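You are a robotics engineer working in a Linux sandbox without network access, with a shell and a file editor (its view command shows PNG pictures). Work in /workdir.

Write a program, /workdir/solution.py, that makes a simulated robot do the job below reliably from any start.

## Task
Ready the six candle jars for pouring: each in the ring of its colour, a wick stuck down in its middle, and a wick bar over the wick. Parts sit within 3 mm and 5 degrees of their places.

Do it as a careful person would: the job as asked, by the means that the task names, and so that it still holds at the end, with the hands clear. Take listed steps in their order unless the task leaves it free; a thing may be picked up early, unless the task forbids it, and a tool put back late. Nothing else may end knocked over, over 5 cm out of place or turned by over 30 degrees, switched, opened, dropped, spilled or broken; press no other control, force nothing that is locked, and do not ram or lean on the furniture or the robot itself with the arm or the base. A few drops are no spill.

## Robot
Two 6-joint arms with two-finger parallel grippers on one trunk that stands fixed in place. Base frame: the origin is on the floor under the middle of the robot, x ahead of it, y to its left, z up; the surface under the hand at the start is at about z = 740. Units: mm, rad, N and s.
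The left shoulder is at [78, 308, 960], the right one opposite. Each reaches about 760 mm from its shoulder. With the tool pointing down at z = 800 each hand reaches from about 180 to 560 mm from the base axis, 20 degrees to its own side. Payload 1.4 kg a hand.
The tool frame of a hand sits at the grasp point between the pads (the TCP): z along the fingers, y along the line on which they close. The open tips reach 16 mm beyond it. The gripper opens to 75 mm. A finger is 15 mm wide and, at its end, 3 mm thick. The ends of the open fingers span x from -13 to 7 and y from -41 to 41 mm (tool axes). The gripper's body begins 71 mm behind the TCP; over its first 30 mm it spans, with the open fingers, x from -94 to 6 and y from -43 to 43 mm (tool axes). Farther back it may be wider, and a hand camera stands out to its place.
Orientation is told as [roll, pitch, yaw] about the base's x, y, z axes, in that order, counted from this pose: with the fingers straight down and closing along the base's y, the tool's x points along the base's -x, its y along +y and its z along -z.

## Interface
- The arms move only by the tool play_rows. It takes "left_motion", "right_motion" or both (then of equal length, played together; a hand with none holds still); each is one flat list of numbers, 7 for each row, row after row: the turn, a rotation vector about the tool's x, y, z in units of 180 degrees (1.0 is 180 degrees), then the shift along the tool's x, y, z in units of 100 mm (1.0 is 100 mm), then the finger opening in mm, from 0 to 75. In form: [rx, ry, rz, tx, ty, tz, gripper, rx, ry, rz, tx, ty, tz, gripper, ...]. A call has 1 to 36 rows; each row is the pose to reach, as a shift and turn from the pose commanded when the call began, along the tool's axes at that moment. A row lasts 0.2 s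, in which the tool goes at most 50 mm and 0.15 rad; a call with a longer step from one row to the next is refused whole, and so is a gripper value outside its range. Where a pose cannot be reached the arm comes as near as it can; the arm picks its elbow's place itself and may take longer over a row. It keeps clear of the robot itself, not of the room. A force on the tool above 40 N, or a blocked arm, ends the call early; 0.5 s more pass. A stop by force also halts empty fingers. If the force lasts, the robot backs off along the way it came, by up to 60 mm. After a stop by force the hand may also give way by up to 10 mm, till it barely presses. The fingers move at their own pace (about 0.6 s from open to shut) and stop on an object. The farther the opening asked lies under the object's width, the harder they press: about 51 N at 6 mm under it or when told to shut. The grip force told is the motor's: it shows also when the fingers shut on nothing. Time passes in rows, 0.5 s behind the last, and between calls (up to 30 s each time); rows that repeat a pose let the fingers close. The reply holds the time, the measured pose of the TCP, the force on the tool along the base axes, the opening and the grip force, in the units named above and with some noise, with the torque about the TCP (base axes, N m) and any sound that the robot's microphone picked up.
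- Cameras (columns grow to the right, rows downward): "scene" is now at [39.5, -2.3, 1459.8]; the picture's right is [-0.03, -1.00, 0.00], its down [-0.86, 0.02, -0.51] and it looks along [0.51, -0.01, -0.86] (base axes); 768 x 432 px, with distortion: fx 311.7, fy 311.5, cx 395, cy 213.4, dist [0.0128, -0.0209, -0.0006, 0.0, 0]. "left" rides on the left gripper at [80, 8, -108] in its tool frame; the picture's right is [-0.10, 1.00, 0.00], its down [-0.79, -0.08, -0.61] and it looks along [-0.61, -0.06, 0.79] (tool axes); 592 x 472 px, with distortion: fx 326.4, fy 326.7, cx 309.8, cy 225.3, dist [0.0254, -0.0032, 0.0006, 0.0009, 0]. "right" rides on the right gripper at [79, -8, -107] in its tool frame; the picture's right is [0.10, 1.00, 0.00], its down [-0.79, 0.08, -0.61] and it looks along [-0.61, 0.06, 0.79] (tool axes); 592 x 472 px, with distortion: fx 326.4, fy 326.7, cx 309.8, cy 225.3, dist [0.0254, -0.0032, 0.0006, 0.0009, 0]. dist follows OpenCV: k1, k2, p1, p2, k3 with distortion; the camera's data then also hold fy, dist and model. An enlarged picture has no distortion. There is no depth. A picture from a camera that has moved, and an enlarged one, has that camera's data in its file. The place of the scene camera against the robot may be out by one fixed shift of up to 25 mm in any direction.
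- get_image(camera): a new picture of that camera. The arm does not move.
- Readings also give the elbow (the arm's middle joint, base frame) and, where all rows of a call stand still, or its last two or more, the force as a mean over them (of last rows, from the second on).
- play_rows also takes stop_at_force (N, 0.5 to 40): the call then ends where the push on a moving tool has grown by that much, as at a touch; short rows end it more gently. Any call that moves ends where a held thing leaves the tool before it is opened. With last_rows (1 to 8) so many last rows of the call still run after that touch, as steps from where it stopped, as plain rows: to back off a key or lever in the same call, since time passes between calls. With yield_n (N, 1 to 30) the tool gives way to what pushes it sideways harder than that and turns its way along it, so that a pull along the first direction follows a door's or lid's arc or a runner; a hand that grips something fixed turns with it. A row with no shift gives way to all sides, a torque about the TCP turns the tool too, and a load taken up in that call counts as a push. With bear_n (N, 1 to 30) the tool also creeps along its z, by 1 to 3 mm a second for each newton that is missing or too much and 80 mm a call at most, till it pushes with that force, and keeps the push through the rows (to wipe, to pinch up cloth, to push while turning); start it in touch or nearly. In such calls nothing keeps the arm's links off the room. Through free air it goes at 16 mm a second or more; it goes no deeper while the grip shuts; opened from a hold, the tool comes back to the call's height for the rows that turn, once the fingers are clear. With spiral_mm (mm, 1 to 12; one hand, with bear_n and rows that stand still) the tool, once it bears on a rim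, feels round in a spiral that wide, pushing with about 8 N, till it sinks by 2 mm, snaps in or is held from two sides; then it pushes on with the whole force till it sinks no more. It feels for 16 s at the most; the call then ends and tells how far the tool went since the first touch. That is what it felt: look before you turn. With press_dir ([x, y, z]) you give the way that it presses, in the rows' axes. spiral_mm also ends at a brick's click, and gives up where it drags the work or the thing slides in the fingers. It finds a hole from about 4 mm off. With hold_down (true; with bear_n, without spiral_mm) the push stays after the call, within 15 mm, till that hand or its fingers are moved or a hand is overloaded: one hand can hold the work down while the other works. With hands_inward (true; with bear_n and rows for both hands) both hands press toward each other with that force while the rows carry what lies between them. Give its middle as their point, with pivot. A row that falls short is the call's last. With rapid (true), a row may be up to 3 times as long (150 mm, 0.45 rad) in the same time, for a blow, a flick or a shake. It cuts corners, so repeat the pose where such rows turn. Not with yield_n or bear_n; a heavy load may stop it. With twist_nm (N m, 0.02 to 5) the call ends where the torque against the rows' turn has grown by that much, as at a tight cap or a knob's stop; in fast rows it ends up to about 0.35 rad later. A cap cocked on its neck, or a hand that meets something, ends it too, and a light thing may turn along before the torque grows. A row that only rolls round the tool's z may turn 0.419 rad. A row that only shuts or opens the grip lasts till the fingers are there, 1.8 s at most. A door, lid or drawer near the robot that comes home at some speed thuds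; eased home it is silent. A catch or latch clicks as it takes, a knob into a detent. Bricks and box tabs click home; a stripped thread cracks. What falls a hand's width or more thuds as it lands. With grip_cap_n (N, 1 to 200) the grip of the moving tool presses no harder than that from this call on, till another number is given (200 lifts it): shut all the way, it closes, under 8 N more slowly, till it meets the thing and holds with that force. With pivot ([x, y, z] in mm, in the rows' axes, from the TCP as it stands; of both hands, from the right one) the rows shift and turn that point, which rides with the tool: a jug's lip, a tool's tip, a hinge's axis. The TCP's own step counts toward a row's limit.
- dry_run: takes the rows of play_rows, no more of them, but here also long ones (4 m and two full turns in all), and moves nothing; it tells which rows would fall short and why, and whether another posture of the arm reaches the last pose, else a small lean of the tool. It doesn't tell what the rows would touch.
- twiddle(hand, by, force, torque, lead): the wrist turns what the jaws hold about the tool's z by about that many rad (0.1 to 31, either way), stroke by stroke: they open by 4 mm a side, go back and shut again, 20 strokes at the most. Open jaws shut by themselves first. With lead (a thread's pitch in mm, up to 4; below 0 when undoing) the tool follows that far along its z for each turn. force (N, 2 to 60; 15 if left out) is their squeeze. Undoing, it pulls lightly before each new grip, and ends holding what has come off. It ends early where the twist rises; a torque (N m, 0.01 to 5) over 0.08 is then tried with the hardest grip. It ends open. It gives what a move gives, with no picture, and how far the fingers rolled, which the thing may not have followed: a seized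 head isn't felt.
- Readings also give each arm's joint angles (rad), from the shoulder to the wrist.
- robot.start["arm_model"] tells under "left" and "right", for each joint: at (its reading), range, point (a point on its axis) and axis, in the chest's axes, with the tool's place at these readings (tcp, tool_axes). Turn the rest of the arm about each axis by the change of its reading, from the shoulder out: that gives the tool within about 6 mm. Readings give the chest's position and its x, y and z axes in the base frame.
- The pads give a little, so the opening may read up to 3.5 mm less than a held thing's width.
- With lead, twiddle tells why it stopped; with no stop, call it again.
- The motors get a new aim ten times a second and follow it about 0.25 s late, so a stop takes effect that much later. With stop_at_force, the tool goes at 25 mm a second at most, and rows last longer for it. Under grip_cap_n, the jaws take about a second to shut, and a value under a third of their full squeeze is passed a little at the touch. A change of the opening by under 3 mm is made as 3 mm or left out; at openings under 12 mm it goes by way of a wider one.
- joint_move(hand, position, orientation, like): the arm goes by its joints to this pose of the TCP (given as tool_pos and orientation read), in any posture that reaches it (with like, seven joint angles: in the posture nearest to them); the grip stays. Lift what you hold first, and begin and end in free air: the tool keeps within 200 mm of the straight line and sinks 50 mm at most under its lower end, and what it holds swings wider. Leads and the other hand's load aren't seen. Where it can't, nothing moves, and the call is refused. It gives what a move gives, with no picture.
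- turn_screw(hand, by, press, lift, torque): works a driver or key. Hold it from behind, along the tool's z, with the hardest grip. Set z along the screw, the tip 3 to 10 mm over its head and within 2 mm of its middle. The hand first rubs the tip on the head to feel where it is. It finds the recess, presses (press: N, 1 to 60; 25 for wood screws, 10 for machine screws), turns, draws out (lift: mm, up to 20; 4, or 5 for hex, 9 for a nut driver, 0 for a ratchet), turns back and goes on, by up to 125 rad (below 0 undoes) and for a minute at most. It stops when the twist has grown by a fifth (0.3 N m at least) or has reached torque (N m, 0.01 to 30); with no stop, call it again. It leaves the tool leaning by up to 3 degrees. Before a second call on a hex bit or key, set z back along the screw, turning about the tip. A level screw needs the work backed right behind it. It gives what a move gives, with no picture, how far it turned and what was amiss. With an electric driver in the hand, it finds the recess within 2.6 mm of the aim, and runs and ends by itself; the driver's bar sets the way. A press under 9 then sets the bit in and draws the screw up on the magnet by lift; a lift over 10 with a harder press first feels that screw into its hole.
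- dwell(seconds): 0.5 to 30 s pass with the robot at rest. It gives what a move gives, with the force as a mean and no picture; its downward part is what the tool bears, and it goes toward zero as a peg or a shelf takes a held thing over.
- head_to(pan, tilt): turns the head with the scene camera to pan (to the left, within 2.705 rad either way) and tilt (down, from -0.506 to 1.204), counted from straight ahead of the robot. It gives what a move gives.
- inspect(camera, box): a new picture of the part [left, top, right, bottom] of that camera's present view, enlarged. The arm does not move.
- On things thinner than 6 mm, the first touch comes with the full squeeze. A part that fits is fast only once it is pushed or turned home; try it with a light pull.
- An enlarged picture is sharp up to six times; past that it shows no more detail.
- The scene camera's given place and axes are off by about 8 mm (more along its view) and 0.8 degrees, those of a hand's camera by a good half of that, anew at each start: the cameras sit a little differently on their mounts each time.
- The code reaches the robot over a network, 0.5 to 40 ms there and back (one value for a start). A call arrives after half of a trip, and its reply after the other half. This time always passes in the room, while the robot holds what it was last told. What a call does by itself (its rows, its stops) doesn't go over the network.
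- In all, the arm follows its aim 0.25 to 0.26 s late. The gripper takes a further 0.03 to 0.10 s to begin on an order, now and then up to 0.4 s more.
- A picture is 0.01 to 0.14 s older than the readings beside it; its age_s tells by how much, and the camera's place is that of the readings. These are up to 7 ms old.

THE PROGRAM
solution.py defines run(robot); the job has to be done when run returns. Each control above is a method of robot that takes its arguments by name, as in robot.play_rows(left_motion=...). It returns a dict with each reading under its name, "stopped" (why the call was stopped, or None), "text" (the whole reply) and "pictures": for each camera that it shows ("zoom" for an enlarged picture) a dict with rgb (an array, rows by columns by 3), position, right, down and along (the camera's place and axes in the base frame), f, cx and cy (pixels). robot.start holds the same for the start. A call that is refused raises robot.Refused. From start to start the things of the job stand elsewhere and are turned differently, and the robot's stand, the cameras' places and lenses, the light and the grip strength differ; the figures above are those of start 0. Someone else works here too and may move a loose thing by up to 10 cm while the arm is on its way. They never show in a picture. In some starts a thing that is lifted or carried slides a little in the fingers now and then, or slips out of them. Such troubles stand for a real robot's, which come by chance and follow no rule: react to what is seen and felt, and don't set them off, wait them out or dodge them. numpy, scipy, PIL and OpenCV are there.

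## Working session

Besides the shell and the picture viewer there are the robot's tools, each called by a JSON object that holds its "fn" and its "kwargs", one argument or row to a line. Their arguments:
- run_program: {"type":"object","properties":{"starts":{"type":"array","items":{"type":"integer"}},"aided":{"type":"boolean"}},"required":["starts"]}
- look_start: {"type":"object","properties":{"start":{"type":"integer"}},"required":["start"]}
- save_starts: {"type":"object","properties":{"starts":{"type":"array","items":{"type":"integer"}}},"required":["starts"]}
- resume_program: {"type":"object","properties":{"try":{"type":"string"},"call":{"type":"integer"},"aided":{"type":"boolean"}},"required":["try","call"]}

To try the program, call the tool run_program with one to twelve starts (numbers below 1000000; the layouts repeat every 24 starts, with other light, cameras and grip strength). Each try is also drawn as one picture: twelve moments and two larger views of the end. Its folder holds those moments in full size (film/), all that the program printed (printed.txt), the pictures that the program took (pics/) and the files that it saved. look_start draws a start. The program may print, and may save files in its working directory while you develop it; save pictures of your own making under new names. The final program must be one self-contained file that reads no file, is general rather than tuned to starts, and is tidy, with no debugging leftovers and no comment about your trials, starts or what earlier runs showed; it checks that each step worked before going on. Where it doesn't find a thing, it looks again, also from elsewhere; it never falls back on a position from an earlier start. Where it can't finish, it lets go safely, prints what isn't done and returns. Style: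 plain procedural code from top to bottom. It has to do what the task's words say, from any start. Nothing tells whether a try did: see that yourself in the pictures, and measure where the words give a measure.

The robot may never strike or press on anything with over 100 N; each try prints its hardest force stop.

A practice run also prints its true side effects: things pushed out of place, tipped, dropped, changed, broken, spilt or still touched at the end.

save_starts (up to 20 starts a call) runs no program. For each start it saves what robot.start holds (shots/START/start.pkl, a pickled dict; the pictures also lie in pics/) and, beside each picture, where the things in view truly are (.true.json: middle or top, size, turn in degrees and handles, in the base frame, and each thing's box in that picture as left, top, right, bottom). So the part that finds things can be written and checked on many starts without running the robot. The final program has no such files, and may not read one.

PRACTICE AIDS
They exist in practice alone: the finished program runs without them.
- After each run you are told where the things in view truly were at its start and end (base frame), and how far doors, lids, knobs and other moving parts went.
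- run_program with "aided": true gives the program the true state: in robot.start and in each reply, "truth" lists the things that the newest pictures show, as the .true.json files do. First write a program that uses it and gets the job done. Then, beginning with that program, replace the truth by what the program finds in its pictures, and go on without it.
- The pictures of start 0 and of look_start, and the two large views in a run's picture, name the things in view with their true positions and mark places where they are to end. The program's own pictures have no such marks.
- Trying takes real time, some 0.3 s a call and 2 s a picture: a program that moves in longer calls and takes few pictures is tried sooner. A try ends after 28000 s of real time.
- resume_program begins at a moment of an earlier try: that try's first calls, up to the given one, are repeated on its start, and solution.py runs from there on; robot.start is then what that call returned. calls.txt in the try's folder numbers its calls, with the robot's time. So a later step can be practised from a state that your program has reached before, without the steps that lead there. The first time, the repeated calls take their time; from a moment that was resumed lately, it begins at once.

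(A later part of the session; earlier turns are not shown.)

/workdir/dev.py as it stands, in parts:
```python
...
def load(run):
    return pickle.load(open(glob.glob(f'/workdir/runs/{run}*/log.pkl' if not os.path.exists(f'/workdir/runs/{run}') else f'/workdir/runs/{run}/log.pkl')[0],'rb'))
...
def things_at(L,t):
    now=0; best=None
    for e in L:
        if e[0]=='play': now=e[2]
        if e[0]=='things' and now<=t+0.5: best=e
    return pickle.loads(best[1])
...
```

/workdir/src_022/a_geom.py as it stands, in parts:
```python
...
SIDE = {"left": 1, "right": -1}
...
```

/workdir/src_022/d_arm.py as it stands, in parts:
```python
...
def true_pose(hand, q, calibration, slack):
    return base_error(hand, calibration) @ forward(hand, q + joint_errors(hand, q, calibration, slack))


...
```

```bash
cd /workdir && cat src/g_hands.py src/h_job.py
```

```text
# ---------------------------------------------------------------- picking up and setting down
# While a part is held, arm.hold is its pose in the tool's axes.

WEIGHT = {"jar": 1.0, "wick": 0.0, "bar": 0.1}
PRESS, DRAG_PRESS = 10.0, 3.5
MISFIT_ACCEPTED = {"jar": 0.9, "wick": 0.65, "bar": 0.65}


def travel(scene, arm, goal, load=None):
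    """Takes the hand, with the thing that it holds, to a posture in free air."""
    points = apply(arm.hold, part_skin(load.kind)) if load else np.zeros((0, 3))
    follow(arm, [[q] for q in route(arm, goal, obstacles(scene, load), points)])


def park(scene, arm):
    if np.abs(arm.q - parked(arm)).max() > 0.1:
        travel(scene, arm, parked(arm))
        synchronise(arm)


def slide(arm, tool, pace=0.5, free=True):
    follow(arm, [straight(arm, tool_pose(arm), tool)], pace, free)


def rise(arm, height):
    slide(arm, shifted(tool_pose(arm), height * EZ), free=False)


def held_pose(arm):
    return tool_pose(arm) @ arm.hold


def holds(arm, kind):
    return THICKNESS[kind] - 4.5 < arm.width < THICKNESS[kind] + 3 and arm.width > 0.8


def check_grip(arm, kind):
    if not holds(arm, kind):
        raise Trouble("the fingers do not hold the %s" % kind)


def hover_over(scene, stance):
    """Takes the open hand to a stance's height above it, and gives the view from there."""
    stance.arm.grip = stance.opening
    travel(scene, stance.arm, nearest_joints(stance.arm, shifted(stance.tool, stance.lift * EZ)))
    return look(stance.arm)


def see_again(scene, view, thing):
    """Where a view from the hand shows a thing that is about to be taken."""
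    if thing.ring is not None:
        seen = see_seated(scene, view, thing.kind, thing.ring, thing.pose)
        if seen is None:
            thing.good = None
            raise Trouble("the %s is not seen at its ring" % thing.kind)
        return seen
    seen = recognise(scene, view, thing.kind, thing.pose, 0.12, 0.7)
    note("pick", view, thing.kind, thing.pose, seen and seen.pose, seen and seen.support)  # DEV
    if seen is None:
        scene.misses.append(thing.pose)
        raise Trouble("the %s is not where it was" % thing.kind)
    return seen.pose


def reach_for(scene, thing, stance):
    """Brings the open fingers round a thing, and moves the stance to where the thing is found."""
    arm, kind = stance.arm, thing.kind
    seen = see_again(scene, hover_over(scene, stance), thing)
    change, thing.pose = upright(seen) @ inv(upright(thing.pose)), seen
    stance.tool, stance.part = change @ stance.tool, change @ stance.part
    slide(arm, shifted(stance.tool, 7 * EZ))
    aim(arm, TCP, stance.tool[:3, 3], 1.0)
    sink(arm, TCP, stance.tool[2, 3])
    miss = tool_pose(arm)[:3, 3] - stance.tool[:3, 3]
    note("reached", None, miss)  # DEV
    if miss[2] > 3:
        sink(arm, TCP, stance.tool[2, 3])
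    if tool_pose(arm)[2, 3] > stance.tool[2, 3] + 5:
        raise Trouble("the fingers do not get down to the %s" % kind)


def take(scene, thing, stance):
    """Grips a thing. The pads centre it and turn it their way, but leave its swing between them as it is."""
    arm = stance.arm
    reach_for(scene, thing, stance)
    set_grip(arm, 0)
    check_grip(arm, thing.kind)
    planned = inv(stance.tool) @ stance.part
    arm.hold = nudged(planned, step_to(planned, inv(tool_pose(arm)) @ stance.part) * [1, 0, 1, 0, 1, 0])
    note("grip", None, thing.kind, arm.hold[:3, 3], arm.width)  # DEV
    arm.load = WEIGHT[thing.kind]
    thing.ring = thing.good = None


def pinch(scene, thing, stance):
    """Closes the fingers on a bar and opens them again, which turns it their way."""
    reach_for(scene, thing, stance)
    set_grip(stance.arm, 0)
    note("pinch", None, stance.arm.width)  # DEV
    thing.pose = stance.part
    let_go(stance.arm, stance.arm.width + 15, stance.lift)


def drag(scene, thing, stance):
    """Presses a fingertip lightly on a bar and pulls it along."""
    arm = stance.arm
    reach_for(scene, thing, stance)
    start, arm.load = tool_pose(arm), -DRAG_PRESS
    slide(arm, start, 0.25, False)
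    slide(arm, shifted(start, stance.pull), 0.2, False)
    note("dragged", None, tool_pose(arm)[:3, 3] - start[:3, 3], arm.force)  # DEV
    thing.pose, arm.load = stance.part, 0.0
    rise(arm, stance.lift)


def let_go(arm, opening, lift):
    set_grip(arm, min(opening, OPEN))
    arm.hold, arm.load = None, 0.0
    rise(arm, lift)


def see_load(arm, kind, insist=True, inside=None):
    """Takes a picture and corrects the hold by it; the part may have slid and swung between the pads."""
    check_grip(arm, kind)
    view = look(arm)
    T, hidden = view.tool @ arm.hold, inside and jar_wall(view, inside.pose)
    swing = np.r_[np.cross(view.tool[:3, 1], view.tool[:3, :3] @ arm.hold[:3, 3]), view.tool[:3, 1]]
    fits = []
    for slip, sway in ((0.2, 0.2),) if inside else ((2.5, 1.5), (6.0, 6.0)):
        spread = np.c_[leeway((slip, 1.2, slip), (0.7 * DEG, 0, 0.7 * DEG), view.tool[:3, :3]), swing * sway * DEG]
        fits.append(fit(view, kind, T, spread, hidden))
        note("held", view, kind, T, fits[-1].pose, fits[-1].support, fits[-1].count)  # DEV
    seen = fits[-1] if fits[-1].support > fits[0].support + 0.07 else fits[0]
    if seen.support > 0.45:
        arm.hold = inv(view.tool) @ seen.pose
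    elif insist:
        raise Trouble("the %s is not seen in the hand" % kind)
    view.masked |= cover(view, [apply(view.tool @ arm.hold, piece) for piece in PIECES[kind]])
    return view


def goal_for(scene, view, kind, ring):
    goal = see_goal(scene, view, kind, ring)
    if goal is None:
        raise Trouble("the jar is not seen in its ring")
    return goal[:3, 3]


def bring(arm, stance, place, pace=0.5):
    """Takes the held part straight to a place, turned as planned."""
    slide(arm, pose(place, stance.part[:3, :3]) @ inv(arm.hold), pace)


def carry_over(scene, thing, stance, aside=0.0):
    part = shifted(stance.part, stance.lift * EZ + aside)
    travel(scene, stance.arm, nearest_joints(stance.arm, part @ inv(stance.arm.hold)), thing)


def lower(arm, goal, depth, tolerance):
    """Lowers the held part's foot through goal and on by depth, and gives how far above goal it ends."""
    foot = arm.hold[:3, 3]
    miss = aim(arm, foot, goal, tolerance)
    note("aimed", None, miss, held_pose(arm)[:3, 3] - goal)  # DEV
    sink(arm, foot, goal[2] - depth)
    note("sunk", None, held_pose(arm)[:3, 3] - goal, lean(held_pose(arm)) / DEG)  # DEV
    return held_pose(arm)[2, 3] - goal[2]


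def set_down(scene, thing, stance):
    """Sets the held thing down on the table or the card."""
    arm = stance.arm
    carry_over(scene, thing, stance)
    bring(arm, stance, stance.part[:3, 3] + 8 * EZ)
    lower(arm, stance.part[:3, 3], 1.5, 2.0)
    thing.pose = stance.part
    let_go(arm, RELEASE_OPENING[thing.kind], stance.lift)


def place_jar(scene, stance, ring):
    arm = stance.arm
    goal = goal_for(scene, see_load(arm, "jar"), "jar", ring)
    for _ in range(3):
        bring(arm, stance, goal + (POCKET_DEPTH + 8) * EZ)
        goal = goal_for(scene, see_load(arm, "jar"), "jar", ring)
        lower(arm, goal + (POCKET_DEPTH - 2) * EZ, 2.0, 0.7)
        glide(arm, arm.hold[:3, 3], goal - 1.5 * EZ)
        note("down", None, held_pose(arm)[:3, 3] - goal, lean(held_pose(arm)) / DEG)  # DEV
        if held_pose(arm)[2, 3] < goal[2] + POCKET_DEPTH / 2:
            return
    raise Trouble("the jar does not go into its ring")


def press(arm, point, force):
    """Pushes straight down through a point that rests on something, then eases off; tells whether it got there."""
    pushing, felt = arm.q + arm.bias, 0.0
    for _ in range(3):
        pushing = pushing + lead_for(arm, arm.q, point, felt - force)
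        play(arm, list(np.linspace(arm.command, pushing, 7)[1:]) + [pushing] * 5)
        felt = max(0.0, arm.force[2])
        note("press", None, held_pose(arm)[:3, 3], arm.force)  # DEV
        if felt > 0.75 * force:
            break
    play(arm, np.linspace(pushing, pushing + 0.85 * (arm.q + arm.bias - pushing), 5)[1:])
    note("eased", None, held_pose(arm)[:3, 3], arm.force)  # DEV
    return felt > 0.75 * force


def place_wick(scene, stance, ring):
    arm = stance.arm
    goal = goal_for(scene, see_load(arm, "wick"), "wick", ring)
    bring(arm, stance, goal + 8 * EZ)
    goal = goal_for(scene, see_load(arm, "wick", False, seated(scene, "jar", ring)), "wick", ring)
    lower(arm, goal, 2.0, 0.5)
    for _ in range(3):
        if np.linalg.norm(held_pose(arm)[:2, 3] - goal[:2]) > 1.2:
            glide(arm, arm.hold[:3, 3], goal + 6 * EZ)
            lower(arm, goal, 2.0, 0.5)
    if not press(arm, arm.hold[:3, 3], PRESS):
        raise Trouble("the wick was not pressed down")


def slot_offset(stance):
    """How far the middle of the slot lies beside that of the underside, for a bar that is held rolled."""
    return BAR_HEIGHT / 2 * (stance.part[:3, 2] * [1, 1, 0])


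def thread_bar(scene, stance, ring):
    """Brings the bar's slot down over the wick's tip."""
    arm, slot = stance.arm, slot_offset(stance)
    view = see_load(arm, "bar")
    goal, wick = goal_for(scene, view, "bar", ring), measure(scene, view, "wick", ring)
    if wick is None:
        seated(scene, "wick", ring).good = None
        raise Trouble("the wick is not seen in its jar")
    tip = apply(wick.pose, WICK_HEIGHT * EZ) + goal - seat(scene, "bar", ring)[:3, 3] - goal_shift(scene, "bar", ring)
    bring(arm, stance, tip - slot + 7 * EZ)
    lower(arm, tip - slot / 2, 5.0, 0.7)
    bring(arm, stance, goal - slot + 10 * EZ, 0.25)
    if held_pose(arm)[2, 3] > goal[2] + 20:
        raise Trouble("the bar does not go over the wick")


def land_bar(scene, stance, ring):
    """Sets the threaded bar on the jar's rim; held rolled, it touches with its lower edge first."""
    goal = goal_for(scene, see_load(stance.arm, "bar", False), "bar", ring)
    touch = BAR_HALF[1] * np.sin(lean(stance.part))
    lower(stance.arm, goal - slot_offset(stance) + (touch + 2.5) * EZ, 2.5, 0.6)


def check_seat(scene, view, thing):
    """Settles by a view from the hand whether a part sits well, sits amiss, or is not at its seat at all."""
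    seen = measure(scene, view, thing.kind, thing.ring) or measure(scene, view, thing.kind, thing.ring, STRAY_LEEWAY)
    thing.looks += 1
    if seen is None:
        if thing.looks >= MOST_LOOKS:
            scene.misses.append(thing.pose)
            lost = KINDS[KINDS.index(thing.kind):]
            scene.things = [other for other in scene.things if other.ring != thing.ring or other.kind not in lost]
        raise Trouble("the %s is not seen at its place" % thing.kind)
    note("CHECK", None, thing.kind, thing.ring, seen.misfit)  # DEV
    accepted = MISFIT_ACCEPTED[thing.kind] + 0.1 * (scene.tries[thing.kind, thing.ring] - 1)
    thing.pose, thing.good = seen.pose, seen.misfit < np.clip(accepted, 0.65, 0.9)


def place(scene, thing, stance, ring, threaded):
    """Seats the held thing and looks whether it sits well. A bar may be on its wick already."""
    arm, kind = stance.arm, thing.kind
    if threaded:
        bring(arm, stance, held_pose(arm)[:3, 3] + 9 * EZ, 0.25)
    elif kind == "bar":
        carry_over(scene, thing, stance, -20 * np.sign(stance.part[0, 1]) * stance.part[:3, 1])
        thread_bar(scene, stance, ring)
    else:
        carry_over(scene, thing, stance)
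    {"jar": place_jar, "wick": place_wick, "bar": land_bar}[kind](scene, stance, ring)
    thing.pose, thing.ring, thing.good, thing.looks = seat(scene, kind, ring), ring, None, 0
    scene.tries[kind, ring] += 1
    let_go(arm, stance.opening, stance.lift)
    check_seat(scene, look(arm), thing)


# ---------------------------------------------------------------- the job

MOST_ROUNDS = 70
MOST_SEARCHES = 3


def set_up(scene):
    """Gets the arms out of the way, finds the board, and calibrates both arms against it."""
    for arm in scene.arms:
        synchronise(arm)
        follow(arm, [[parked(arm)]])
    find_board(scene)
    scene.poster = find_poster(scene)
    for arm in scene.arms:
        calibrate_arm(arm, scene.board)


def report(trouble):
    print("Setback: %s." % trouble)
    note("SETBACK", None, str(trouble))  # DEV


def back_off(scene, move):
    """After a setback: sets down what the hand still holds, or else just clears away."""
    arm, thing = move.pick.arm, move.thing
    try:
        if arm.hold is not None and holds(arm, thing.kind):
            rise(arm, max(5.0, BOARD_TOP + WICK_HEIGHT + 8 - held_pose(arm)[2, 3]))
            spot = cheapest(there.get(move.pick.hold) for there in ways_to_leave(scene, thing))
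            set_down(scene, thing, spot or move.pick)
            return
    except Trouble as trouble:
        report(trouble)
    let_go(arm, arm.width + 14, 45.0)


def make_move(scene, move):
    note("MOVE", None, move.thing.kind, move.thing.pose, move.ring, move.pick.arm.hand, move.cost, move.pick.tool, move.place and move.place.tool)  # DEV
    thing, stance = move.thing, move.pick
    threaded = thing.kind == "bar" and thing.ring is not None and thing.ring == move.ring
    try:
        if move.place is None:
            scene.setbacks.append(stance.tool)
            (pinch if stance.pull is None else drag)(scene, thing, stance)
            return
        take(scene, thing, stance)
        if not threaded:
            rise(stance.arm, stance.lift)
            check_grip(stance.arm, thing.kind)
        stance = move.place
        if move.ring is None:
            set_down(scene, thing, stance)
        else:
            place(scene, thing, stance, move.ring, threaded)
    except Trouble as trouble:
        report(trouble)
        scene.setbacks.append(stance.tool)
        back_off(scene, move)


def look_at_seat(scene, thing):
    """Checks a seated part that is in doubt with a hand's camera, each time from another side."""
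    top = stack(scene, thing.ring)[-1]
    stance = cheapest(all_stances(scene, top.kind, top.pose, "place", top).values())
    note("DOUBT", None, thing.kind, thing.ring)  # DEV
    if stance is None:
        thing.good = False
        return
    scene.setbacks.append(stance.tool)
    check_seat(scene, hover_over(scene, stance), thing)


def hand_views(scene, arm):
    """Views of the table from a hand."""
    for yaw, reach in ((35, 250), (35, 430), (0, 430), (0, 250), (-40, 250), (-40, 430)):
        R = rz(SIDE[arm.hand] * yaw * DEG)
        tool = pose(shoulder(arm.hand) + R @ [reach, 0, -50], R @ tool_axes(0, 5 * DEG))
        if stance_cost(arm, tool, 0, [arm.grip], obstacles(scene)) < np.inf:
            travel(scene, arm, joints_for(arm, tool))
            yield look(arm)


def search_for(scene, kind):
    """Looks for missing parts from elsewhere: in other parts of the scene camera's view, then with the hands."""
    scene.tries[kind] += 1
    scene.misses += [thing.pose for thing in of_kind(scene, kind)
                     if thing.ring is None and not misses_at(scene, thing.pose) and not ways_to_take(scene, thing)]
    for x, y in product((300, 720), (520, 0, -520)):
        if is_short(scene, kind):
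            view = zoom_on_table(scene, x, y, (220, 280))
            note("SEARCH", view, kind)  # DEV
            add_confirmed(scene, finds(scene, [(view, candidates(scene, view, kind))], kind))
    for arm in scene.arms:
        for view in hand_views(scene, arm) if is_short(scene, kind) else ():
            note("SEARCH", view, kind)  # DEV
            add_loose(scene, finds(scene, [(view, candidates(scene, view, kind))], kind))
            if not is_short(scene, kind):
                break
        park(scene, arm)


def choose_move(scene):
    """Jars come first, then wicks, then bars."""
    for kind in KINDS:
        move = next_move(scene, kind)
        if move is None and open_rings(scene, kind) and scene.tries[kind] < MOST_SEARCHES:
            search_for(scene, kind)
            move = next_move(scene, kind)
        if move:
            return move
    return None


def one_round(scene):
    """Looks the table over and does the next thing; tells whether there was anything to do."""
    for arm in scene.arms:
        park(scene, arm)
    survey(scene)
    note("SURVEY", None, [sum(t.ring is None for t in of_kind(scene, k)) for k in KINDS], "%.0f s" % time.process_time())  # DEV
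    LOG.append(("things", pickle.dumps([scene.things, scene.board, scene.cards, scene.poster, [a.calibration for a in scene.arms]])))  # DEV
    doubtful = [thing for ring in range(len(RINGS)) for thing in stack(scene, ring) if thing.good is None]
    if doubtful:
        look_at_seat(scene, doubtful[0])
        return True
    move = choose_move(scene)
    if move:
        make_move(scene, move)
    return move is not None


def run(robot):
    scene = SimpleNamespace(robot=robot, arms=[make_arm(robot, hand) for hand in SIDE], things=[], cards=[],
                            setbacks=[], misses=[], tries=Counter())
    SCENES.append(scene)  # DEV
    try:
        set_up(scene)
    except Trouble as trouble:
        print("Nothing is done: %s." % trouble)
        return
    for _ in range(MOST_ROUNDS):
        try:
            if not one_round(scene):
                break
        except Trouble as trouble:
            report(trouble)
    for kind in KINDS:
        for ring in range(len(RINGS)):
            if not is_done(scene, kind, ring):
                print("Not done: the %s of ring %d." % (kind, ring + 1))
```

```bash
cd /workdir && cat devtools.py devrun.py dev.py summ.py acc.py t38.py; nproc
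```

```text
def brief(x):
    if isinstance(x, np.ndarray) and x.shape == (4, 4): return '%s/%.1f/%.1f' % (x[:3, 3].round(1), heading(x[:3, 0]) / DEG, lean(x) / DEG)
    if isinstance(x, (float, np.floating)): return '%.2f' % x
    return str(x)
VIEWS = []
def pack(picture):
    p = dict(picture); p['rgb'] = cv2.imencode('.jpg', np.asarray(p['rgb']), [cv2.IMWRITE_JPEG_QUALITY, 96, cv2.IMWRITE_JPEG_SAMPLING_FACTOR, cv2.IMWRITE_JPEG_SAMPLING_FACTOR_444])[1]
    return p
def log_view(view, entry):
    view.number = len(VIEWS); VIEWS.append(0); LOG.append(entry)
NOTES_FILE = 'notes.txt'
def note(what, view, *values):
    number = getattr(view, 'number', None)
    LOG.append(('note', what, number, values))
    now = next((e[2] for e in reversed(LOG) if e[0] == 'play'), 0)
    print('%6.1f' % now, what, '#%d' % number if number is not None else '', *map(brief, values), file=open(NOTES_FILE, 'a'))
def save_log():
    pickle.dump(LOG, open('log.pkl', 'wb'))
SCENES = []
plain_run = run
def final_truth(robot, scene):
    found = {}
    for ring in RINGS[[0, 2, 3, 5]]:
        pixels = project(scene.overview, apply(scene.board, block((40, 40), 0, 85) + ring))
        box = [int(v) for v in (*pixels.min(0), *pixels.max(0))]
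        for t in robot.inspect(camera="scene", box=box).get("truth") or []:
            found[t["name"], tuple(t["centre"])] = t
    return list(found.values())
def run(robot):
    cv2.setNumThreads(1)
    try:
        plain_run(robot)
    except Exception:
        import traceback; print(traceback.format_exc()[-700:])
    try:
        LOG.append(("start truth", robot.start.get("truth")))
        if robot.start.get("truth"):
            LOG.append(("end truth", final_truth(robot, SCENES[0])))
    finally:
        save_log()
import glob,json,pickle,time,sys,os
def source(): return ''.join(open(f).read() for f in sorted(glob.glob('/workdir/src/[a-z]_*.py')))
exec(compile(source(),'sol','exec'))
np.set_printoptions(precision=2,suppress=True,linewidth=190)
def loadpic(path):
    p=json.load(open(path+'.json')); p['rgb']=cv2.imread(path+'.png')[:,:,::-1].copy(); return p
def draw(view,items,scale=2,crop=None,raw=None):
    im=(view.rgb if raw is None else raw).clip(0,255).astype(np.uint8)[:,:,::-1].copy()
    im[view.masked>0]=im[view.masked>0]//2+np.uint8([60,0,0])
    im=cv2.resize(im,None,fx=scale,fy=scale,interpolation=cv2.INTER_CUBIC); allp=[]
    for it in items:
        kind,T=it[:2]; hid=view.masked if len(it)<3 or it[2] is None else view.masked|it[2]
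        l,t=visible_outline(view,kind,T,hid)
        if not len(l): continue
        px,n=image_outline(view,apply(T,l),t@T[:3,:3].T); o=edge_offsets(view,px,n,1.5); allp.append(px)
        for p,k in zip((px+.5)*scale-.5,o): cv2.circle(im,tuple(int(v*16) for v in p),20,(0,255,0) if abs(k)<1 else (0,0,255),-1,cv2.LINE_AA,4)
    if crop and allp:
        a=np.vstack(allp); lo=np.maximum(0,(a.min(0)-crop)*scale).astype(int); hi=((a.max(0)+crop)*scale).astype(int); im=im[lo[1]:hi[1],lo[0]:hi[0]]
    return im
def sheet(ims,out,cols,w,h=None):
    h=h or int(w*.8); cells=[]
    for im in ims:
        lab=None
        if isinstance(im,tuple): im,lab=im
        s=min(w/im.shape[1],h/im.shape[0]); m=cv2.resize(im,None,fx=s,fy=s,interpolation=cv2.INTER_AREA)[:h,:w]
        c=np.zeros((h,w,3),np.uint8); c[:m.shape[0],:m.shape[1]]=m
        if lab: cv2.putText(c,lab,(3,14),0,.5,(0,0,0),3); cv2.putText(c,lab,(3,14),0,.5,(0,255,255),1)
        cells.append(c)
    while len(cells)%cols: cells.append(np.zeros((h,w,3),np.uint8))
    cv2.imwrite(out,np.vstack([np.hstack(cells[i:i+cols]) for i in range(0,len(cells),cols)]))
LOG=[]
def truth(start):
    T={}
    for k in (start%24,start%24+24):
        for f in glob.glob(f'/workdir/shots/{k}/pics/*.true.json'):
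            for t in json.load(open(f))['things']: T[(t['name'],tuple(t['centre']))]=t
    return list(T.values())

exec(open('/workdir/devtools.py').read())
NOTES_FILE='/dev/null'
def load(run):
    return pickle.load(open(glob.glob(f'/workdir/runs/{run}*/log.pkl' if not os.path.exists(f'/workdir/runs/{run}') else f'/workdir/runs/{run}/log.pkl')[0],'rb'))
def unpack(p):
    return dict(p,rgb=cv2.imdecode(p['rgb'],1))
def views_of(L): return [e for e in L if e[0] in ('look','scene')]
def get_view(e):
    if e[0]=='scene':
        p=unpack(e[1]); v=make_view(p); v.camera=e[2]
    else:
        p=unpack(e[2]); v=make_view(p); v.camera,v.tool=e[4],e[5]; v.masked=cover(v,[apply(v.tool,x) for x in hand_pieces(e[1],e[6])[:3]])
    v.raw=p['rgb']; return v
def pictures(L,ids,crop=None,scale=2,marks=True):
    V=views_of(L); ims=[]
    for i in ids:
        v=get_view(V[i]); items=[(e[3][0],e[3][2]) for e in L if e[0]=='note' and e[2]==i and len(e[3])>2 and np.shape(e[3][2])==(4,4) and isinstance(e[3][0],str)]
        if not marks: v.masked[:]=0; items=[]
        im=draw(v,items,scale,crop,raw=v.raw); ims.append((im[::-1,::-1] if V[i][0]=='look' else im,str(i)))
    return ims
def show(run,ids,cols=3,w=520,h=None,crop=None,out='v/a.png',**k):
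    sheet(pictures(load(run),ids,crop,**k),out,cols,w,h)

def things_at(L,t):
    now=0; best=None
    for e in L:
        if e[0]=='play': now=e[2]
        if e[0]=='things' and now<=t+0.5: best=e
    return pickle.loads(best[1])
def scene_at(L,t):
    th,board,cards,poster,cals=things_at(L,t)
    arms=[SimpleNamespace(hand=h,calibration=c,slack=0.0,q=None,grip=75.0,hold=None) for h,c in zip(SIDE,cals)]
    for a in arms: a.q=parked(a)
    return SimpleNamespace(things=th,board=board,cards=cards,poster=poster,arms=arms,setbacks=[],misses=[],tries=Counter())
def list_things(L,t,kind=None):
    for x in things_at(L,t)[0]:
        if kind in (None,x.kind): print(x.kind,brief(x.pose),x.ring,x.good,'m%.1f s%.2f'%(x.merit,getattr(x,'support',0)))
def truth_track(L,name,near,r=150):
    now=0; last=None
    for e in L:
        if e[0]=='play': now=e[2]
        if e[0]=='look' and e[7]:
            for t in e[7]:
                if name in t['name'] and t.get('tilt',0)>3: print(now,t['centre'],t['tilt'])
import sys,pickle,glob,numpy as np
DEG=np.pi/180
def summary(run,lo=0,hi=1e9,bad=False):
    L=pickle.load(open(f'/workdir/runs/{run}/log.pkl','rb')); t=0; out=[]; cur=None; nv=0; last=None
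    for e in L:
        if e[0]=='play': t=e[2]
        if e[0] in('look','scene'):
            nv+=1
            if e[0]=='look' and cur is not None: cur[2].append(nv-1)
        if e[0]!='note': continue
        w,v=e[1],e[3]
        if w=='SURVEY': sv=''.join(map(str,v[0])); cur=None
        elif w=='MOVE':
            tl=lambda T: '%d'%round(180-np.arccos(np.clip(T[2,2],-1,1))/DEG) if T is not None else '-'
            cur=[t,'%s %s(%d,%d)>%s %s c%d t%s'%(sv,v[0],v[1][0,3],v[1][1,3],v[2] if v[2] is not None else '(%d,%d)'%tuple(v[6][:2,3]) if v[6] is not None else 'pinch',v[3][0],v[4],tl(v[6] if v[6] is not None else v[5])),[],'']; out.append(cur)
        elif w=='DOUBT': cur=[t,'%s doubt %s %s'%(sv,v[0],v[1]),[],'']; out.append(cur)
        elif w=='SEARCH':
            if not out or not out[-1][1].startswith('search'): out.append([t,'search '+v[0],[],''])
            out[-1][2].append(e[2])
        elif w=='CHECK' and cur: cur[3]+=' %s%.2f'%('' if v[0] in cur[1] else v[0],v[2])
        elif w=='SETBACK' and out: out[-1][3]+=' !'+v[0][:48]
    print('==',run)
    for t,a,vs,r in out:
        if lo<=t<=hi: print('%4d'%t,a,'#%d-%d'%(vs[0],vs[-1]) if vs else '',r)
if __name__=='__main__': summary(sys.argv[1],*map(float,sys.argv[2:]))
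from dev import *
NAME={'candle jar':'jar','tabbed wick':'wick','wick bar':'bar'}
def final(L):
    E=[e for e in L if e[0]=='end truth']
    if not E: return None
    board=things_at(L,1e9)[1]; R=apply(board,RINGS); T=E[0][1]; out={}
    J=np.array([t['centre'][:2] for t in T if t['name']=='candle jar' and t['centre'][2]==782 or t['centre'][2]==783])
    best=min(((np.sum(np.minimum(4,np.linalg.norm(J[:,None]-(R[:,:2]+j-r),axis=2).min(1))),tuple(j-r)) for j in J for r in R[:,:2] if np.linalg.norm(j-r)<45))
    off=np.array(best[1]); D=J[:,None]-(R[:,:2]+off); near=np.linalg.norm(D,axis=2)<5
    C=(J[np.where(near)[0]]-(RINGS[np.where(near)[1],:2])).mean(0); R=RINGS[:,:2]+C
    for t in T:
        d=np.array(t['centre'][:2])-R; k=np.argmin(np.linalg.norm(d,axis=1))
        if np.linalg.norm(d[k])<15: out[NAME[t['name']],k]=np.r_[d[k],t['centre'][2]-{'jar':782,'wick':802,'bar':815}[NAME[t['name']]],wrap((t['yaw']-90)*DEG,np.pi)/DEG*(t['name']=='wick bar'),t['tilt']]
    return out
def measures(L):
    V=views_of(L); M={}
    for e in L:
        if e[0]=='note' and e[1]=='MOVE' and e[3][2] is not None: M[e[3][0],e[3][2]]=dict(hand=[],scene=[],late=[])
        if e[0]=='note' and e[1]=='measure' and (e[3][0],e[3][1]) in M:
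            k,r=e[3][:2]; m=M[k,r]; src='scene' if V[e[2]][0]=='scene' else 'hand'
            if src=='scene' and k=='wick' and ('bar',r) in M: src='late'
            m[src].append(np.r_[e[3][3],e[3][4],e[3][5]])
    return M
if __name__=='__main__':
    rows={}
    for run in sorted(x.split('/')[1] for a in sys.argv[1:] for x in glob.glob('runs/%s_*/log.pkl'%a)):
        L=load(run); F=final(L); M=measures(L)
        if not F: continue
        s=''
        for k in KINDS:
            v=[(r,F[k,r]) for r in range(6) if (k,r) in F]
            rel=[np.linalg.norm(f[:2]-F['jar',r][:2]) for r,f in v if ('jar',r) in F]
            if v: s+=' %s n%d abs%.1f rel%.1f z%d turn%d tilt%d |'%(k,len(v),max(np.linalg.norm(f[:2]) for r,f in v),max(rel),max(abs(f[2]) for r,f in v),max(abs(f[3]) for r,f in v),max(f[4] for r,f in v))
            for r,f in v:
                rows.setdefault((k,'true'),[]).append(f[:2])
                for src in ('hand','scene','late'):
                    m=M.get((k,r),{}).get(src)
                    if m: rows.setdefault((k,src),[]).append((m[0] if src=='hand' else np.median(m,0))[:2]-f[:2])
        print(run,s)
    for k in sorted(rows):
        a=np.array(rows[k]); print(k,len(a),'mean',a.mean(0),'sd',a.std(0),'max',np.sort(np.linalg.norm(a,axis=1))[-3:])
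from dev import *
from t37 import world_shift
np.set_printoptions(precision=1,suppress=True,linewidth=200)
def cases(run,kind='wick'):
    """measure notes with the true offset of the thing from its seat"""
    L=load(run); board=things_at(L,100)[1]; V=views_of(L)
    tr=[t for e in L if e[0]=='end truth' for t in e[1] if 'jar' in t['name'] and abs(t['centre'][2]-782)<2]
    rings=apply(board,RINGS)[:,:2]; s0=world_shift(L)[:2]
    s=np.mean([rings[np.linalg.norm(rings-s0-t['centre'][:2],axis=1).argmin()]-t['centre'][:2] for t in tr],axis=0)
    epoch=np.zeros(6,int); known={}; pend=[]; name={'wick':'tabbed wick','bar':'wick bar','jar':'candle jar'}[kind]; now=0; things=None
    for e in L:
        if e[0]=='play': now=e[2]
        if e[0]=='things': things=e
        if e[0]=='note' and e[1] in('grip','eased','sunk'): epoch+=1
        if e[0]=='look' and e[7]:
            for t in e[7]:
                d=np.linalg.norm(rings-s-t['centre'][:2],axis=1)
                if t['name']==name and d.min()<20 and abs(t['centre'][2]-{'wick':802,'bar':815,'jar':782}[kind])<6: known[d.argmin(),epoch[0]]=np.array(t['centre'][:2])+s-rings[d.argmin()]
        if e[0]=='note' and e[1]=='measure' and e[3][0]==kind: pend.append((e[2],e[3][1],e[3][3][:2],epoch[0],now,things))
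    for n,ring,shift,ep,now,things in pend:
        if (ring,ep) in known:
            cam=(V[n][2] if V[n][0]=='scene' else V[n][4])[:3,3]; sight=np.r_[rings[ring],846]-cam; u=unit(sight[:2])
            yield SimpleNamespace(run=run,n=n,ring=ring,scene=V[n][0]=='scene',true=known[ring,ep],est=shift,u=u,elev=np.arctan2(-sight[2],np.hypot(*sight[:2]))/DEG,e=V[n],now=now,things=things)
def stats(C,est=lambda c:c.est):
    for lab,sel in (('scene',lambda c:c.scene),('hand<20',lambda c:not c.scene and c.elev<20),('hand20-35',lambda c:not c.scene and 20<=c.elev<35),('hand35-50',lambda c:not c.scene and 35<=c.elev<50),('hand>50',lambda c:not c.scene and c.elev>=50)):
        E=np.array([[(est(c)-c.true)@c.u,(est(c)-c.true)@[-c.u[1],c.u[0]]] for c in C if sel(c)])
        if len(E): print(lab,len(E),'depth pct',np.percentile(E[:,0],[2,16,50,84,98]),'lateral',np.percentile(E[:,1],[2,16,50,84,98]))
GOOD=['022_start%d'%k for k in (2,4,5,6,8,9,10,12,19,20)]
if __name__=='__main__':
    C=[c for r in GOOD for c in cases(r)]; stats(C)
    for r in GOOD:
        E=np.array([[(c.est-c.true)@c.u,(c.est-c.true)@[-c.u[1],c.u[0]]] for c in C if c.scene and c.run==r]); print(r,len(E),'scene depth',np.percentile(E[:,0],[5,50,95]),'lat',np.percentile(E[:,1],[5,50,95]))
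2
```

```bash
cd /workdir && ls runs/022_start9 runs/022_start9/film | head -50; for s in 9 20 8; do python3 summ.py 022_start$s; done
```

```text
runs/022_start9:
calls.txt
film
film.png
log.pkl
notes.txt
pics
printed.txt
solution.py

runs/022_start9/film:
00_0s.png
01_31s.png
02_80s.png
03_120s.png
04_168s.png
05_272s.png
06_383s.png
07_590s.png
08_691s.png
09_807s.png
10_993s.png
11_1150s.png
== 022_start9
  79 666 jar(524,339)>0 l c1 t25 #43-46  0.29
 119 566 jar(396,490)>1 l c2 t25 #50-50  !stopped in row 6 (left hand): the held thing lef
 141 466 jar(402,262)>1 l c2 t25 #54-57  0.35
 175 366 jar(335,108)>2 r c2 t33 #61-64  0.26
 211 266 jar(684,480)>4 l c5 t46 #68-68  !stopped in row 6 (left hand): the held thing lef
 235 266 jar(682,486)>4 l c5 t46 #72-75  0.21
 272 166 jar(620,289)>5 l c1 t25 #79-82  0.38
 307 search jar #86-99 
 357 066 wick(464,-124)>0 l c2 t33 #100-103  0.11
 394 search jar #107-120 
 446 056 wick(433,-175)>1 l c3 t33 #121-124  0.04
 488 search jar #128-141 
 541 046 wick(452,-256)>2 r c2 t33 #142-145  1.65
 580 036 wick(593,-7)>2 r c5 t33 #149-152  1.44
 621 036 wick(593,-7)>2 r c5 t33 #156-159  1.62
 660 036 wick(594,-8)>2 r c5 t33 #163-166  0.13
 700 036 wick(514,-154)>4 r c2 t33 #170-173  0.58
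 745 026 wick(483,-205)>5 r c1 t15 #177-180  0.10
 786 016 bar(579,-408)>(333,87) r c26 t15 #184-184 
 825 016 bar(329,88)>0 l c9 t26 #188-191  0.08
 863 015 doubt wick 0 #195-195  0.57
 879 015 doubt wick 0 #199-199  0.59
 894 015 bar(621,-306)>1 r c27 t41 #203-206  0.07
 943 014 bar(654,-245)>2 r c10 t40 #210-211  !the bar does not go over the wick
 990 014 bar(350,8)>2 r c16 t40 #215-218  0.35
1032 013 doubt wick 2 #222-222  0.47
1047 013 doubt wick 2 #226-226  0.41
1062 013 bar(651,-95)>4 r c6 t40 #230-233  0.15
1102 012 bar(643,-165)>5 r c8 t25 #237-240  0.33
== 022_start20
  80 666 jar(525,100)>0 l c3 t40 #43-46  0.17
 120 566 jar(366,399)>1 l c8 t56 #50-53  0.38
 157 466 jar(309,82)>2 r c1 t25 #57-60  0.30
 192 366 jar(723,167)>3 l c20 t62 #64-67  0.25
 225 266 jar(541,221)>4 l c2 t33 #71-71  !stopped in row 5 (left hand): the held thing lef
 248 166 jar(675,376)>5 l c6 t51 #75-78  0.21
 286 search jar #82-93 
 327 066 jar(353,675)>4 l c3 t33 #94-94  !the jar is not where it was
 339 search jar #98-109 
 382 066 jar(410,671)>4 l c3 t33 #110-110  !the jar is not where it was
 394 search jar #114-125 
 437 066 wick(333,-247)>0 r c3 t40 #126-129  0.17
 473 056 wick(348,-306)>1 r c2 t33 #133-136  0.19
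 526 046 wick(275,-262)>2 r c1 t25 #140-143  0.12
 565 036 wick(289,-320)>3 r c1 t25 #147-150  0.06
 603 026 wick(362,-364)>5 r c0 t5 #154-157  0.06
 640 016 bar(608,-458)>0 r c19 t41 #161-162  !stopped in row 5 (right hand): the arm was block
 691 016 bar(287,-71)>0 l c23 t41 #166-169  0.64
 733 015 bar(432,-445)>1 r c12 t41 #173-176  0.32
 773 014 bar(534,-352)>2 r c10 t26 #180-183  0.96
 815 013 bar(537,-214)>2 r c20 t26 #187-189  0.12
 846 013 bar(453,-521)>3 r c4 t25 #193-196  0.35
 890 012 bar(635,-278)>pinch r c24 t51 #200-200 
 914 012 bar(622,-291)>5 r c14 t40 #205-208  0.22
== 022_start8
  81 666 jar(461,483)>0 l c1 t25 #43-46  0.32
 122 566 jar(365,163)>1 l c2 t33 #50-53  0.20
 154 466 jar(629,397)>2 l c4 t40 #57-60  0.13
 188 366 jar(329,334)>3 l c0 t5 #64-67  0.12
 221 266 jar(746,428)>4 l c14 t62 #71-74  0.77
 256 166 jar(689,288)>5 l c5 t46 #78-81  0.75
 292 066 wick(382,-114)>0 l c1 t25 #85-88  0.63
 335 056 doubt wick 0 #92-92  0.57
 346 056 doubt wick 0 #96-96  0.66
 357 056 wick(582,179)>0 l c3 t25 #100-100  !the wick is not seen at its ring
 371 056 doubt wick 0 #104-104  0.15
 382 056 wick(380,-175)>1 l c2 t33 #108-111  0.68
 422 046 wick(582,87)>1 l c4 t33 #115-118  0.55
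 458 046 wick(378,-235)>2 r c2 t33 #122-125  0.16
 507 036 wick(442,-116)>3 l c2 t33 #129-132  0.10
 550 026 wick(437,-236)>4 r c2 t33 #136-139  0.92
 596 016 wick(492,90)>4 l c2 t15 #143-144  !the wick is not seen in the hand
 632 026 doubt jar 4 #148-148  !the jar is not seen at its place
 643 026 doubt jar 4 #152-152  !the jar is not seen at its place
 655 126 jar(269,-133)>4 l c3 t33 #157-160  0.14
 693 026 wick(439,-176)>4 r c2 t33 #165-168  1.18
 743 016 wick(492,90)>4 l c2 t15 #172-175  3.49
 800 016 wick(479,85)>4 l c5 t15 #179-179  !the wick is not seen at its ring
 814 016 doubt wick 4 #183-183  !the wick is not seen at its place
 827 016 doubt wick 4 #187-187  0.51
 838 search wick #191-200 
 866 016 bar(531,-251)>(333,87) r c27 t5 #201-201 
 901 search wick #205-219 
 950 016 bar(330,90)>0 l c11 t26 #220-221  !the bar does not go over the wick
 991 search wick #227-240 
1039 016 bar(327,91)>0 l c12 t40 #241-242  !the bar does not go over the wick
1082 016 bar(328,92)>0 l c14 t11 #249-252  0.42
1126 025 bar(555,-139)>1 r c25 t41 #258-261  0.37
1168 014 bar(668,-249)>2 r c9 t40 #267-270  0.18
1211 003 bar(564,-319)>3 r c16 t41 #277-280  0.06
1253 012 bar(762,-289)>pinch r c9 t51 #287-287 
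1279 002 bar(762,-289)>(340,222) r c27 t51 #294-294 
1315 012 bar(349,227)>4 l c3 t15 #301-302  !the wick is not seen in its jar
1354 012 doubt wick 4 #309-309  3.55
1367 002 wick(479,86)>4 r c6 t40 #316-316  !the wick is not seen at its ring
1384 002 doubt wick 4 #323-323  4.38
1398 012 wick(476,91)>4 l c5 t15 #329-331  !the jar is not seen in its ring
1437 012 doubt jar 4 #338-338  2.02
1451 022 jar(485,91)>4 l c1 t5 #345-348  0.27
1487 012 doubt wick 4 #352-352  4.19
1502 012 wick(499,83)>4 r c20 t56 #356-359  0.55
1543 012 wick(274,-57)>5 r c1 t15 #363-366  0.20
1580 002 bar(367,91)>4 l c4 t33 #370-373  0.35
1619 001 bar(641,-79)>pinch r c12 t40 #377-377 
1642 001 bar(623,-110)>pinch r c2 t33 #382-382 
1668 search bar #394-404 
1668 000 bar(638,-108)>5 r c10 t33 #406-407  !the bar does not go over the wick
1723 001 bar(347,7)>5 r c2 t15 #411-414  0.15
```

View /workdir/start0/pics/000_scene.png

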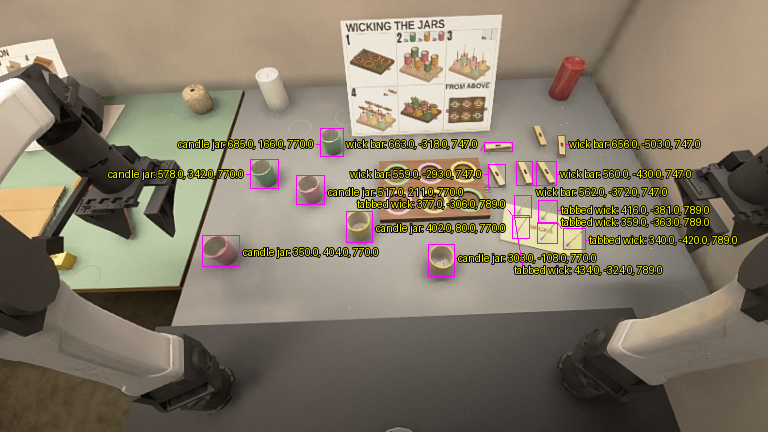

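```bash
cd /workdir && cat > t39.py <<'E'
from dev import *
run,t0,t1=sys.argv[1],float(sys.argv[2]),float(sys.argv[3])
L=load(run); cal=dict(zip(SIDE,things_at(L,t1)[4])); now=0; n=-1
for e in L:
    if e[0] in('look','scene'): n+=1
    if e[0]=='play':
        now=e[2]
        if t0<=now<=t1:
            T=true_pose(e[1],e[4],cal[e[1]],0); C=true_pose(e[1],e[3],cal[e[1]],0)
            print('%.1f'%now,e[1],'at',T[:3,3].round(1),'cmd',C[:3,3].round(0),'F',e[5],'w',e[6],(e[7] or '')[:200])
    if e[0]=='note' and t0<=now<=t1 and e[1] not in('seat','confirm'): print('   ',e[1],e[2] if e[2] is not None else '',*map(brief,e[3]))
E
python3 t39.py 022_start9 119 135; python3 t39.py 022_start9 211 230;  python3 t39.py 022_start20 225 245; cat runs/022_start9/printed.txt; grep -h "left the tool" runs/0*/printed.txt | sort | uniq -c
```

```text
119.5 left at [ 281.2  344.  1132.3] cmd [ 277.  345. 1130.] F [ 0.5 -0.7  2.4] w 68.4 
    board 47 board [542.9  81.1 760. ]/0.3/0.0 [543.   81.  760.2]/0.3/0.0 0.95 259
    measure 47 jar 0 None [-0.64  0.51 -0.49] 0.00 0.08
    SURVEY  [5, 6, 6] 19 s
    MOVE  jar [396.5 490.2 740. ]/0.0/0.0 1 left 2.11 [396.5 490.2 782. ]/-150.5/155.0 [588.9  81.3 794. ]/157.5/155.0
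125.6 left at [395.7 490.3 830. ] cmd [394. 490. 824.] F [1.4 0.7 2.4] w 75.0 
    pick 50 jar [396.5 490.2 740. ]/0.0/0.0 [397.7 491.4 740.3]/0.0/0.0 0.84
128.0 left at [396.3 492.  789.1] cmd [394. 492. 783.] F [ 0.2 -0.2  2.1] w 75.0 
129.0 left at [401.1 494.7 791.1] cmd [403. 496. 791.] F [ 3.3  1.1 -0.8] w 75.0 
130.2 left at [398.6 491.8 781.4] cmd [397. 492. 778.] F [-1.7 -0.7  1.9] w 75.0 
    reached  [ 0.83  0.55 -0.98]
131.8 left at [398.3 492.4 781.6] cmd [397. 492. 778.] F [-0.6 -1.   1.2] w 53.2 
    grip  jar [18.16  0.   37.03] 53.20
133.3 left at [400.2 493.1 828.7] cmd [405. 497. 841.] F [-0.6 -1.  -3.6] w 53.2 
211.0 right at [ 286.4 -357.6 1118.8] cmd [ 282. -358. 1118.] F [1.7 1.  2.1] w 68.0 
    board 65 board [542.9  81.1 760. ]/0.3/0.0 [542.9  81.  760.3]/0.3/0.0 0.95 199
    measure 65 jar 0 None [-0.58  0.51 -0.62] 0.00 0.08
    board 65 board [542.9  81.1 760. ]/0.3/0.0 [542.9  81.  760.3]/0.3/0.0 0.95 199
    measure 65 jar 1 None [-0.77  0.49 -0.35] 0.00 0.09
    board 65 board [542.9  81.1 760. ]/0.3/0.0 [542.9  81.  760.3]/0.3/0.0 0.95 199
    measure 65 jar 2 None [-0.28  0.48  0.05] 0.00 0.17
    SURVEY  [2, 6, 6] 31 s
    MOVE  jar [684.4 480.8 740. ]/0.0/0.0 4 left 5.41 [684.4 480.8 782. ]/-163.9/134.0 [497.   80.9 794. ]/153.4/134.0
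218.6 left at [685.1 482.2 833.4] cmd [686. 484. 826.] F [-10.6  -5.4   1.7] w 75.0 
    pick 68 jar [684.4 480.8 740. ]/0.0/0.0 [685.5 481.2 740.7]/0.0/0.0 0.88
221.2 left at [683.6 481.2 788.1] cmd [682. 483. 779.] F [-10.4  -3.1   1.9] w 75.0 
222.2 left at [686.5 480.6 789.9] cmd [690. 481. 793.] F [-5.7 -1.6 -0.1] w 75.0 
222.9 left at [687.7 482.7 791.3] cmd [690. 484. 793.] F [-3.1 -1.1  0.7] w 75.0 
224.3 left at [687.4 481.8 784.6] cmd [685. 481. 775.] F [-6.6 -1.8  1.9] w 75.0 
    reached  [1.55 1.64 1.9 ]
225.9 left at [687.9 482.1 784.5] cmd [685. 481. 775.] F [-4.5 -1.2  1.8] w 54.6 
    grip  jar [33.58  0.   28.24] 54.60
228.6 left at [689.3 484.3 834.3] cmd [696. 484. 854.] F [-2.1 -1.2  0.3] w 0.0 stopped in row 6 (left hand): the held thing left the tool; the commanded pose is now the measured one
    SETBACK  stopped in row 6 (left hand): the held thing left the tool; the commanded pose is now the measured one
225.8 left at [ 234.7  348.2 1132.8] cmd [ 233.  348. 1134.] F [ 0.8 -0.8 -3.1] w 67.6 
    board 68 board [ 492.9 -122.7  760. ]/-0.3/0.0 [ 493.  -122.7  759.9]/-0.3/0.0 0.99 162
    measure 68 jar 0 None [-0.65  0.54  0.12] 0.00 0.10
    board 68 board [ 492.9 -122.7  760. ]/-0.3/0.0 [ 493.  -122.7  759.9]/-0.3/0.0 0.99 162
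    measure 68 jar 1 None [-0.71  0.25 -0.26] 0.00 0.00
    board 68 board [ 492.9 -122.7  760. ]/-0.3/0.0 [ 493.  -122.7  759.9]/-0.3/0.0 0.99 162
    measure 68 jar 2 None [-1.   -0.15 -0.1 ] 0.00 0.09
    board 68 board [ 492.9 -122.7  760. ]/-0.3/0.0 [ 493.  -122.7  759.9]/-0.3/0.0 0.99 162
    measure 68 jar 3 None [-0.16 -0.05 -0.12] 0.00 0.16
    SURVEY  [2, 6, 6] 29 s
    MOVE  jar [541.8 221.6 740. ]/0.0/0.0 4 left 2.88 [541.8 221.6 782. ]/170.8/147.0 [ 446.9 -122.4  794. ]/132.5/147.0
232.1 left at [542.1 221.5 830.8] cmd [545. 218. 827.] F [-4.7  1.8  1.5] w 74.7 
    pick 71 jar [541.8 221.6 740. ]/0.0/0.0 [542.8 220.9 740.5]/0.0/0.0 0.85
234.8 left at [542.  221.3 788.6] cmd [539. 220. 781.] F [ 1.5 -0.1  1.6] w 74.7 
235.7 left at [545.2 220.3 790.3] cmd [547. 217. 791.] F [-3.6  1.   0.5] w 74.7 
236.8 left at [543.8 220.1 783.3] cmd [541. 221. 776.] F [-0.6 -0.3  1.5] w 74.7 
    reached  [ 1.06 -0.14  0.79]
238.4 left at [543.  219.9 782.5] cmd [541. 221. 776.] F [-2.1  0.4  1.1] w 53.6 
    grip  jar [23.28  0.   35.01] 53.60
240.1 left at [542.1 219.9 827.8] cmd [551. 219. 846.] F [-5.4  0.3 -3. ] w 53.6 
241.7 left at [527.  210.6 895.8] cmd [ 448. -131.  842.] F [ 0.5  0.3 -2. ] w 0.0 stopped in row 5 (left hand): the held thing left the tool; the commanded pose is now the measured one
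    SETBACK  stopped in row 5 (left hand): the held thing left the tool; the commanded pose is now the measured one
243.6 left at [526.7 211.1 895.5] cmd [527. 211. 896.] F [0.5 0.4 1. ] w 14.1 
Setback: stopped in row 6 (left hand): the held thing left the tool; the commanded pose is now the measured one.
Setback: stopped in row 6 (left hand): the held thing left the tool; the commanded pose is now the measured one.
Setback: the bar does not go over the wick.
Not done: the jar of ring 4.
Not done: the wick of ring 4.
Not done: the bar of ring 4.
      1 Setback: stopped in row 5 (left hand): the held thing left the tool; the commanded pose is now the measured one.
      2 Setback: stopped in row 6 (left hand): the held thing left the tool; the commanded pose is now the measured one.
      2 Setback: the arm was stopped: stopped in row 6 (left hand): the held thing left the tool; the commanded pose is now the measured one.
```

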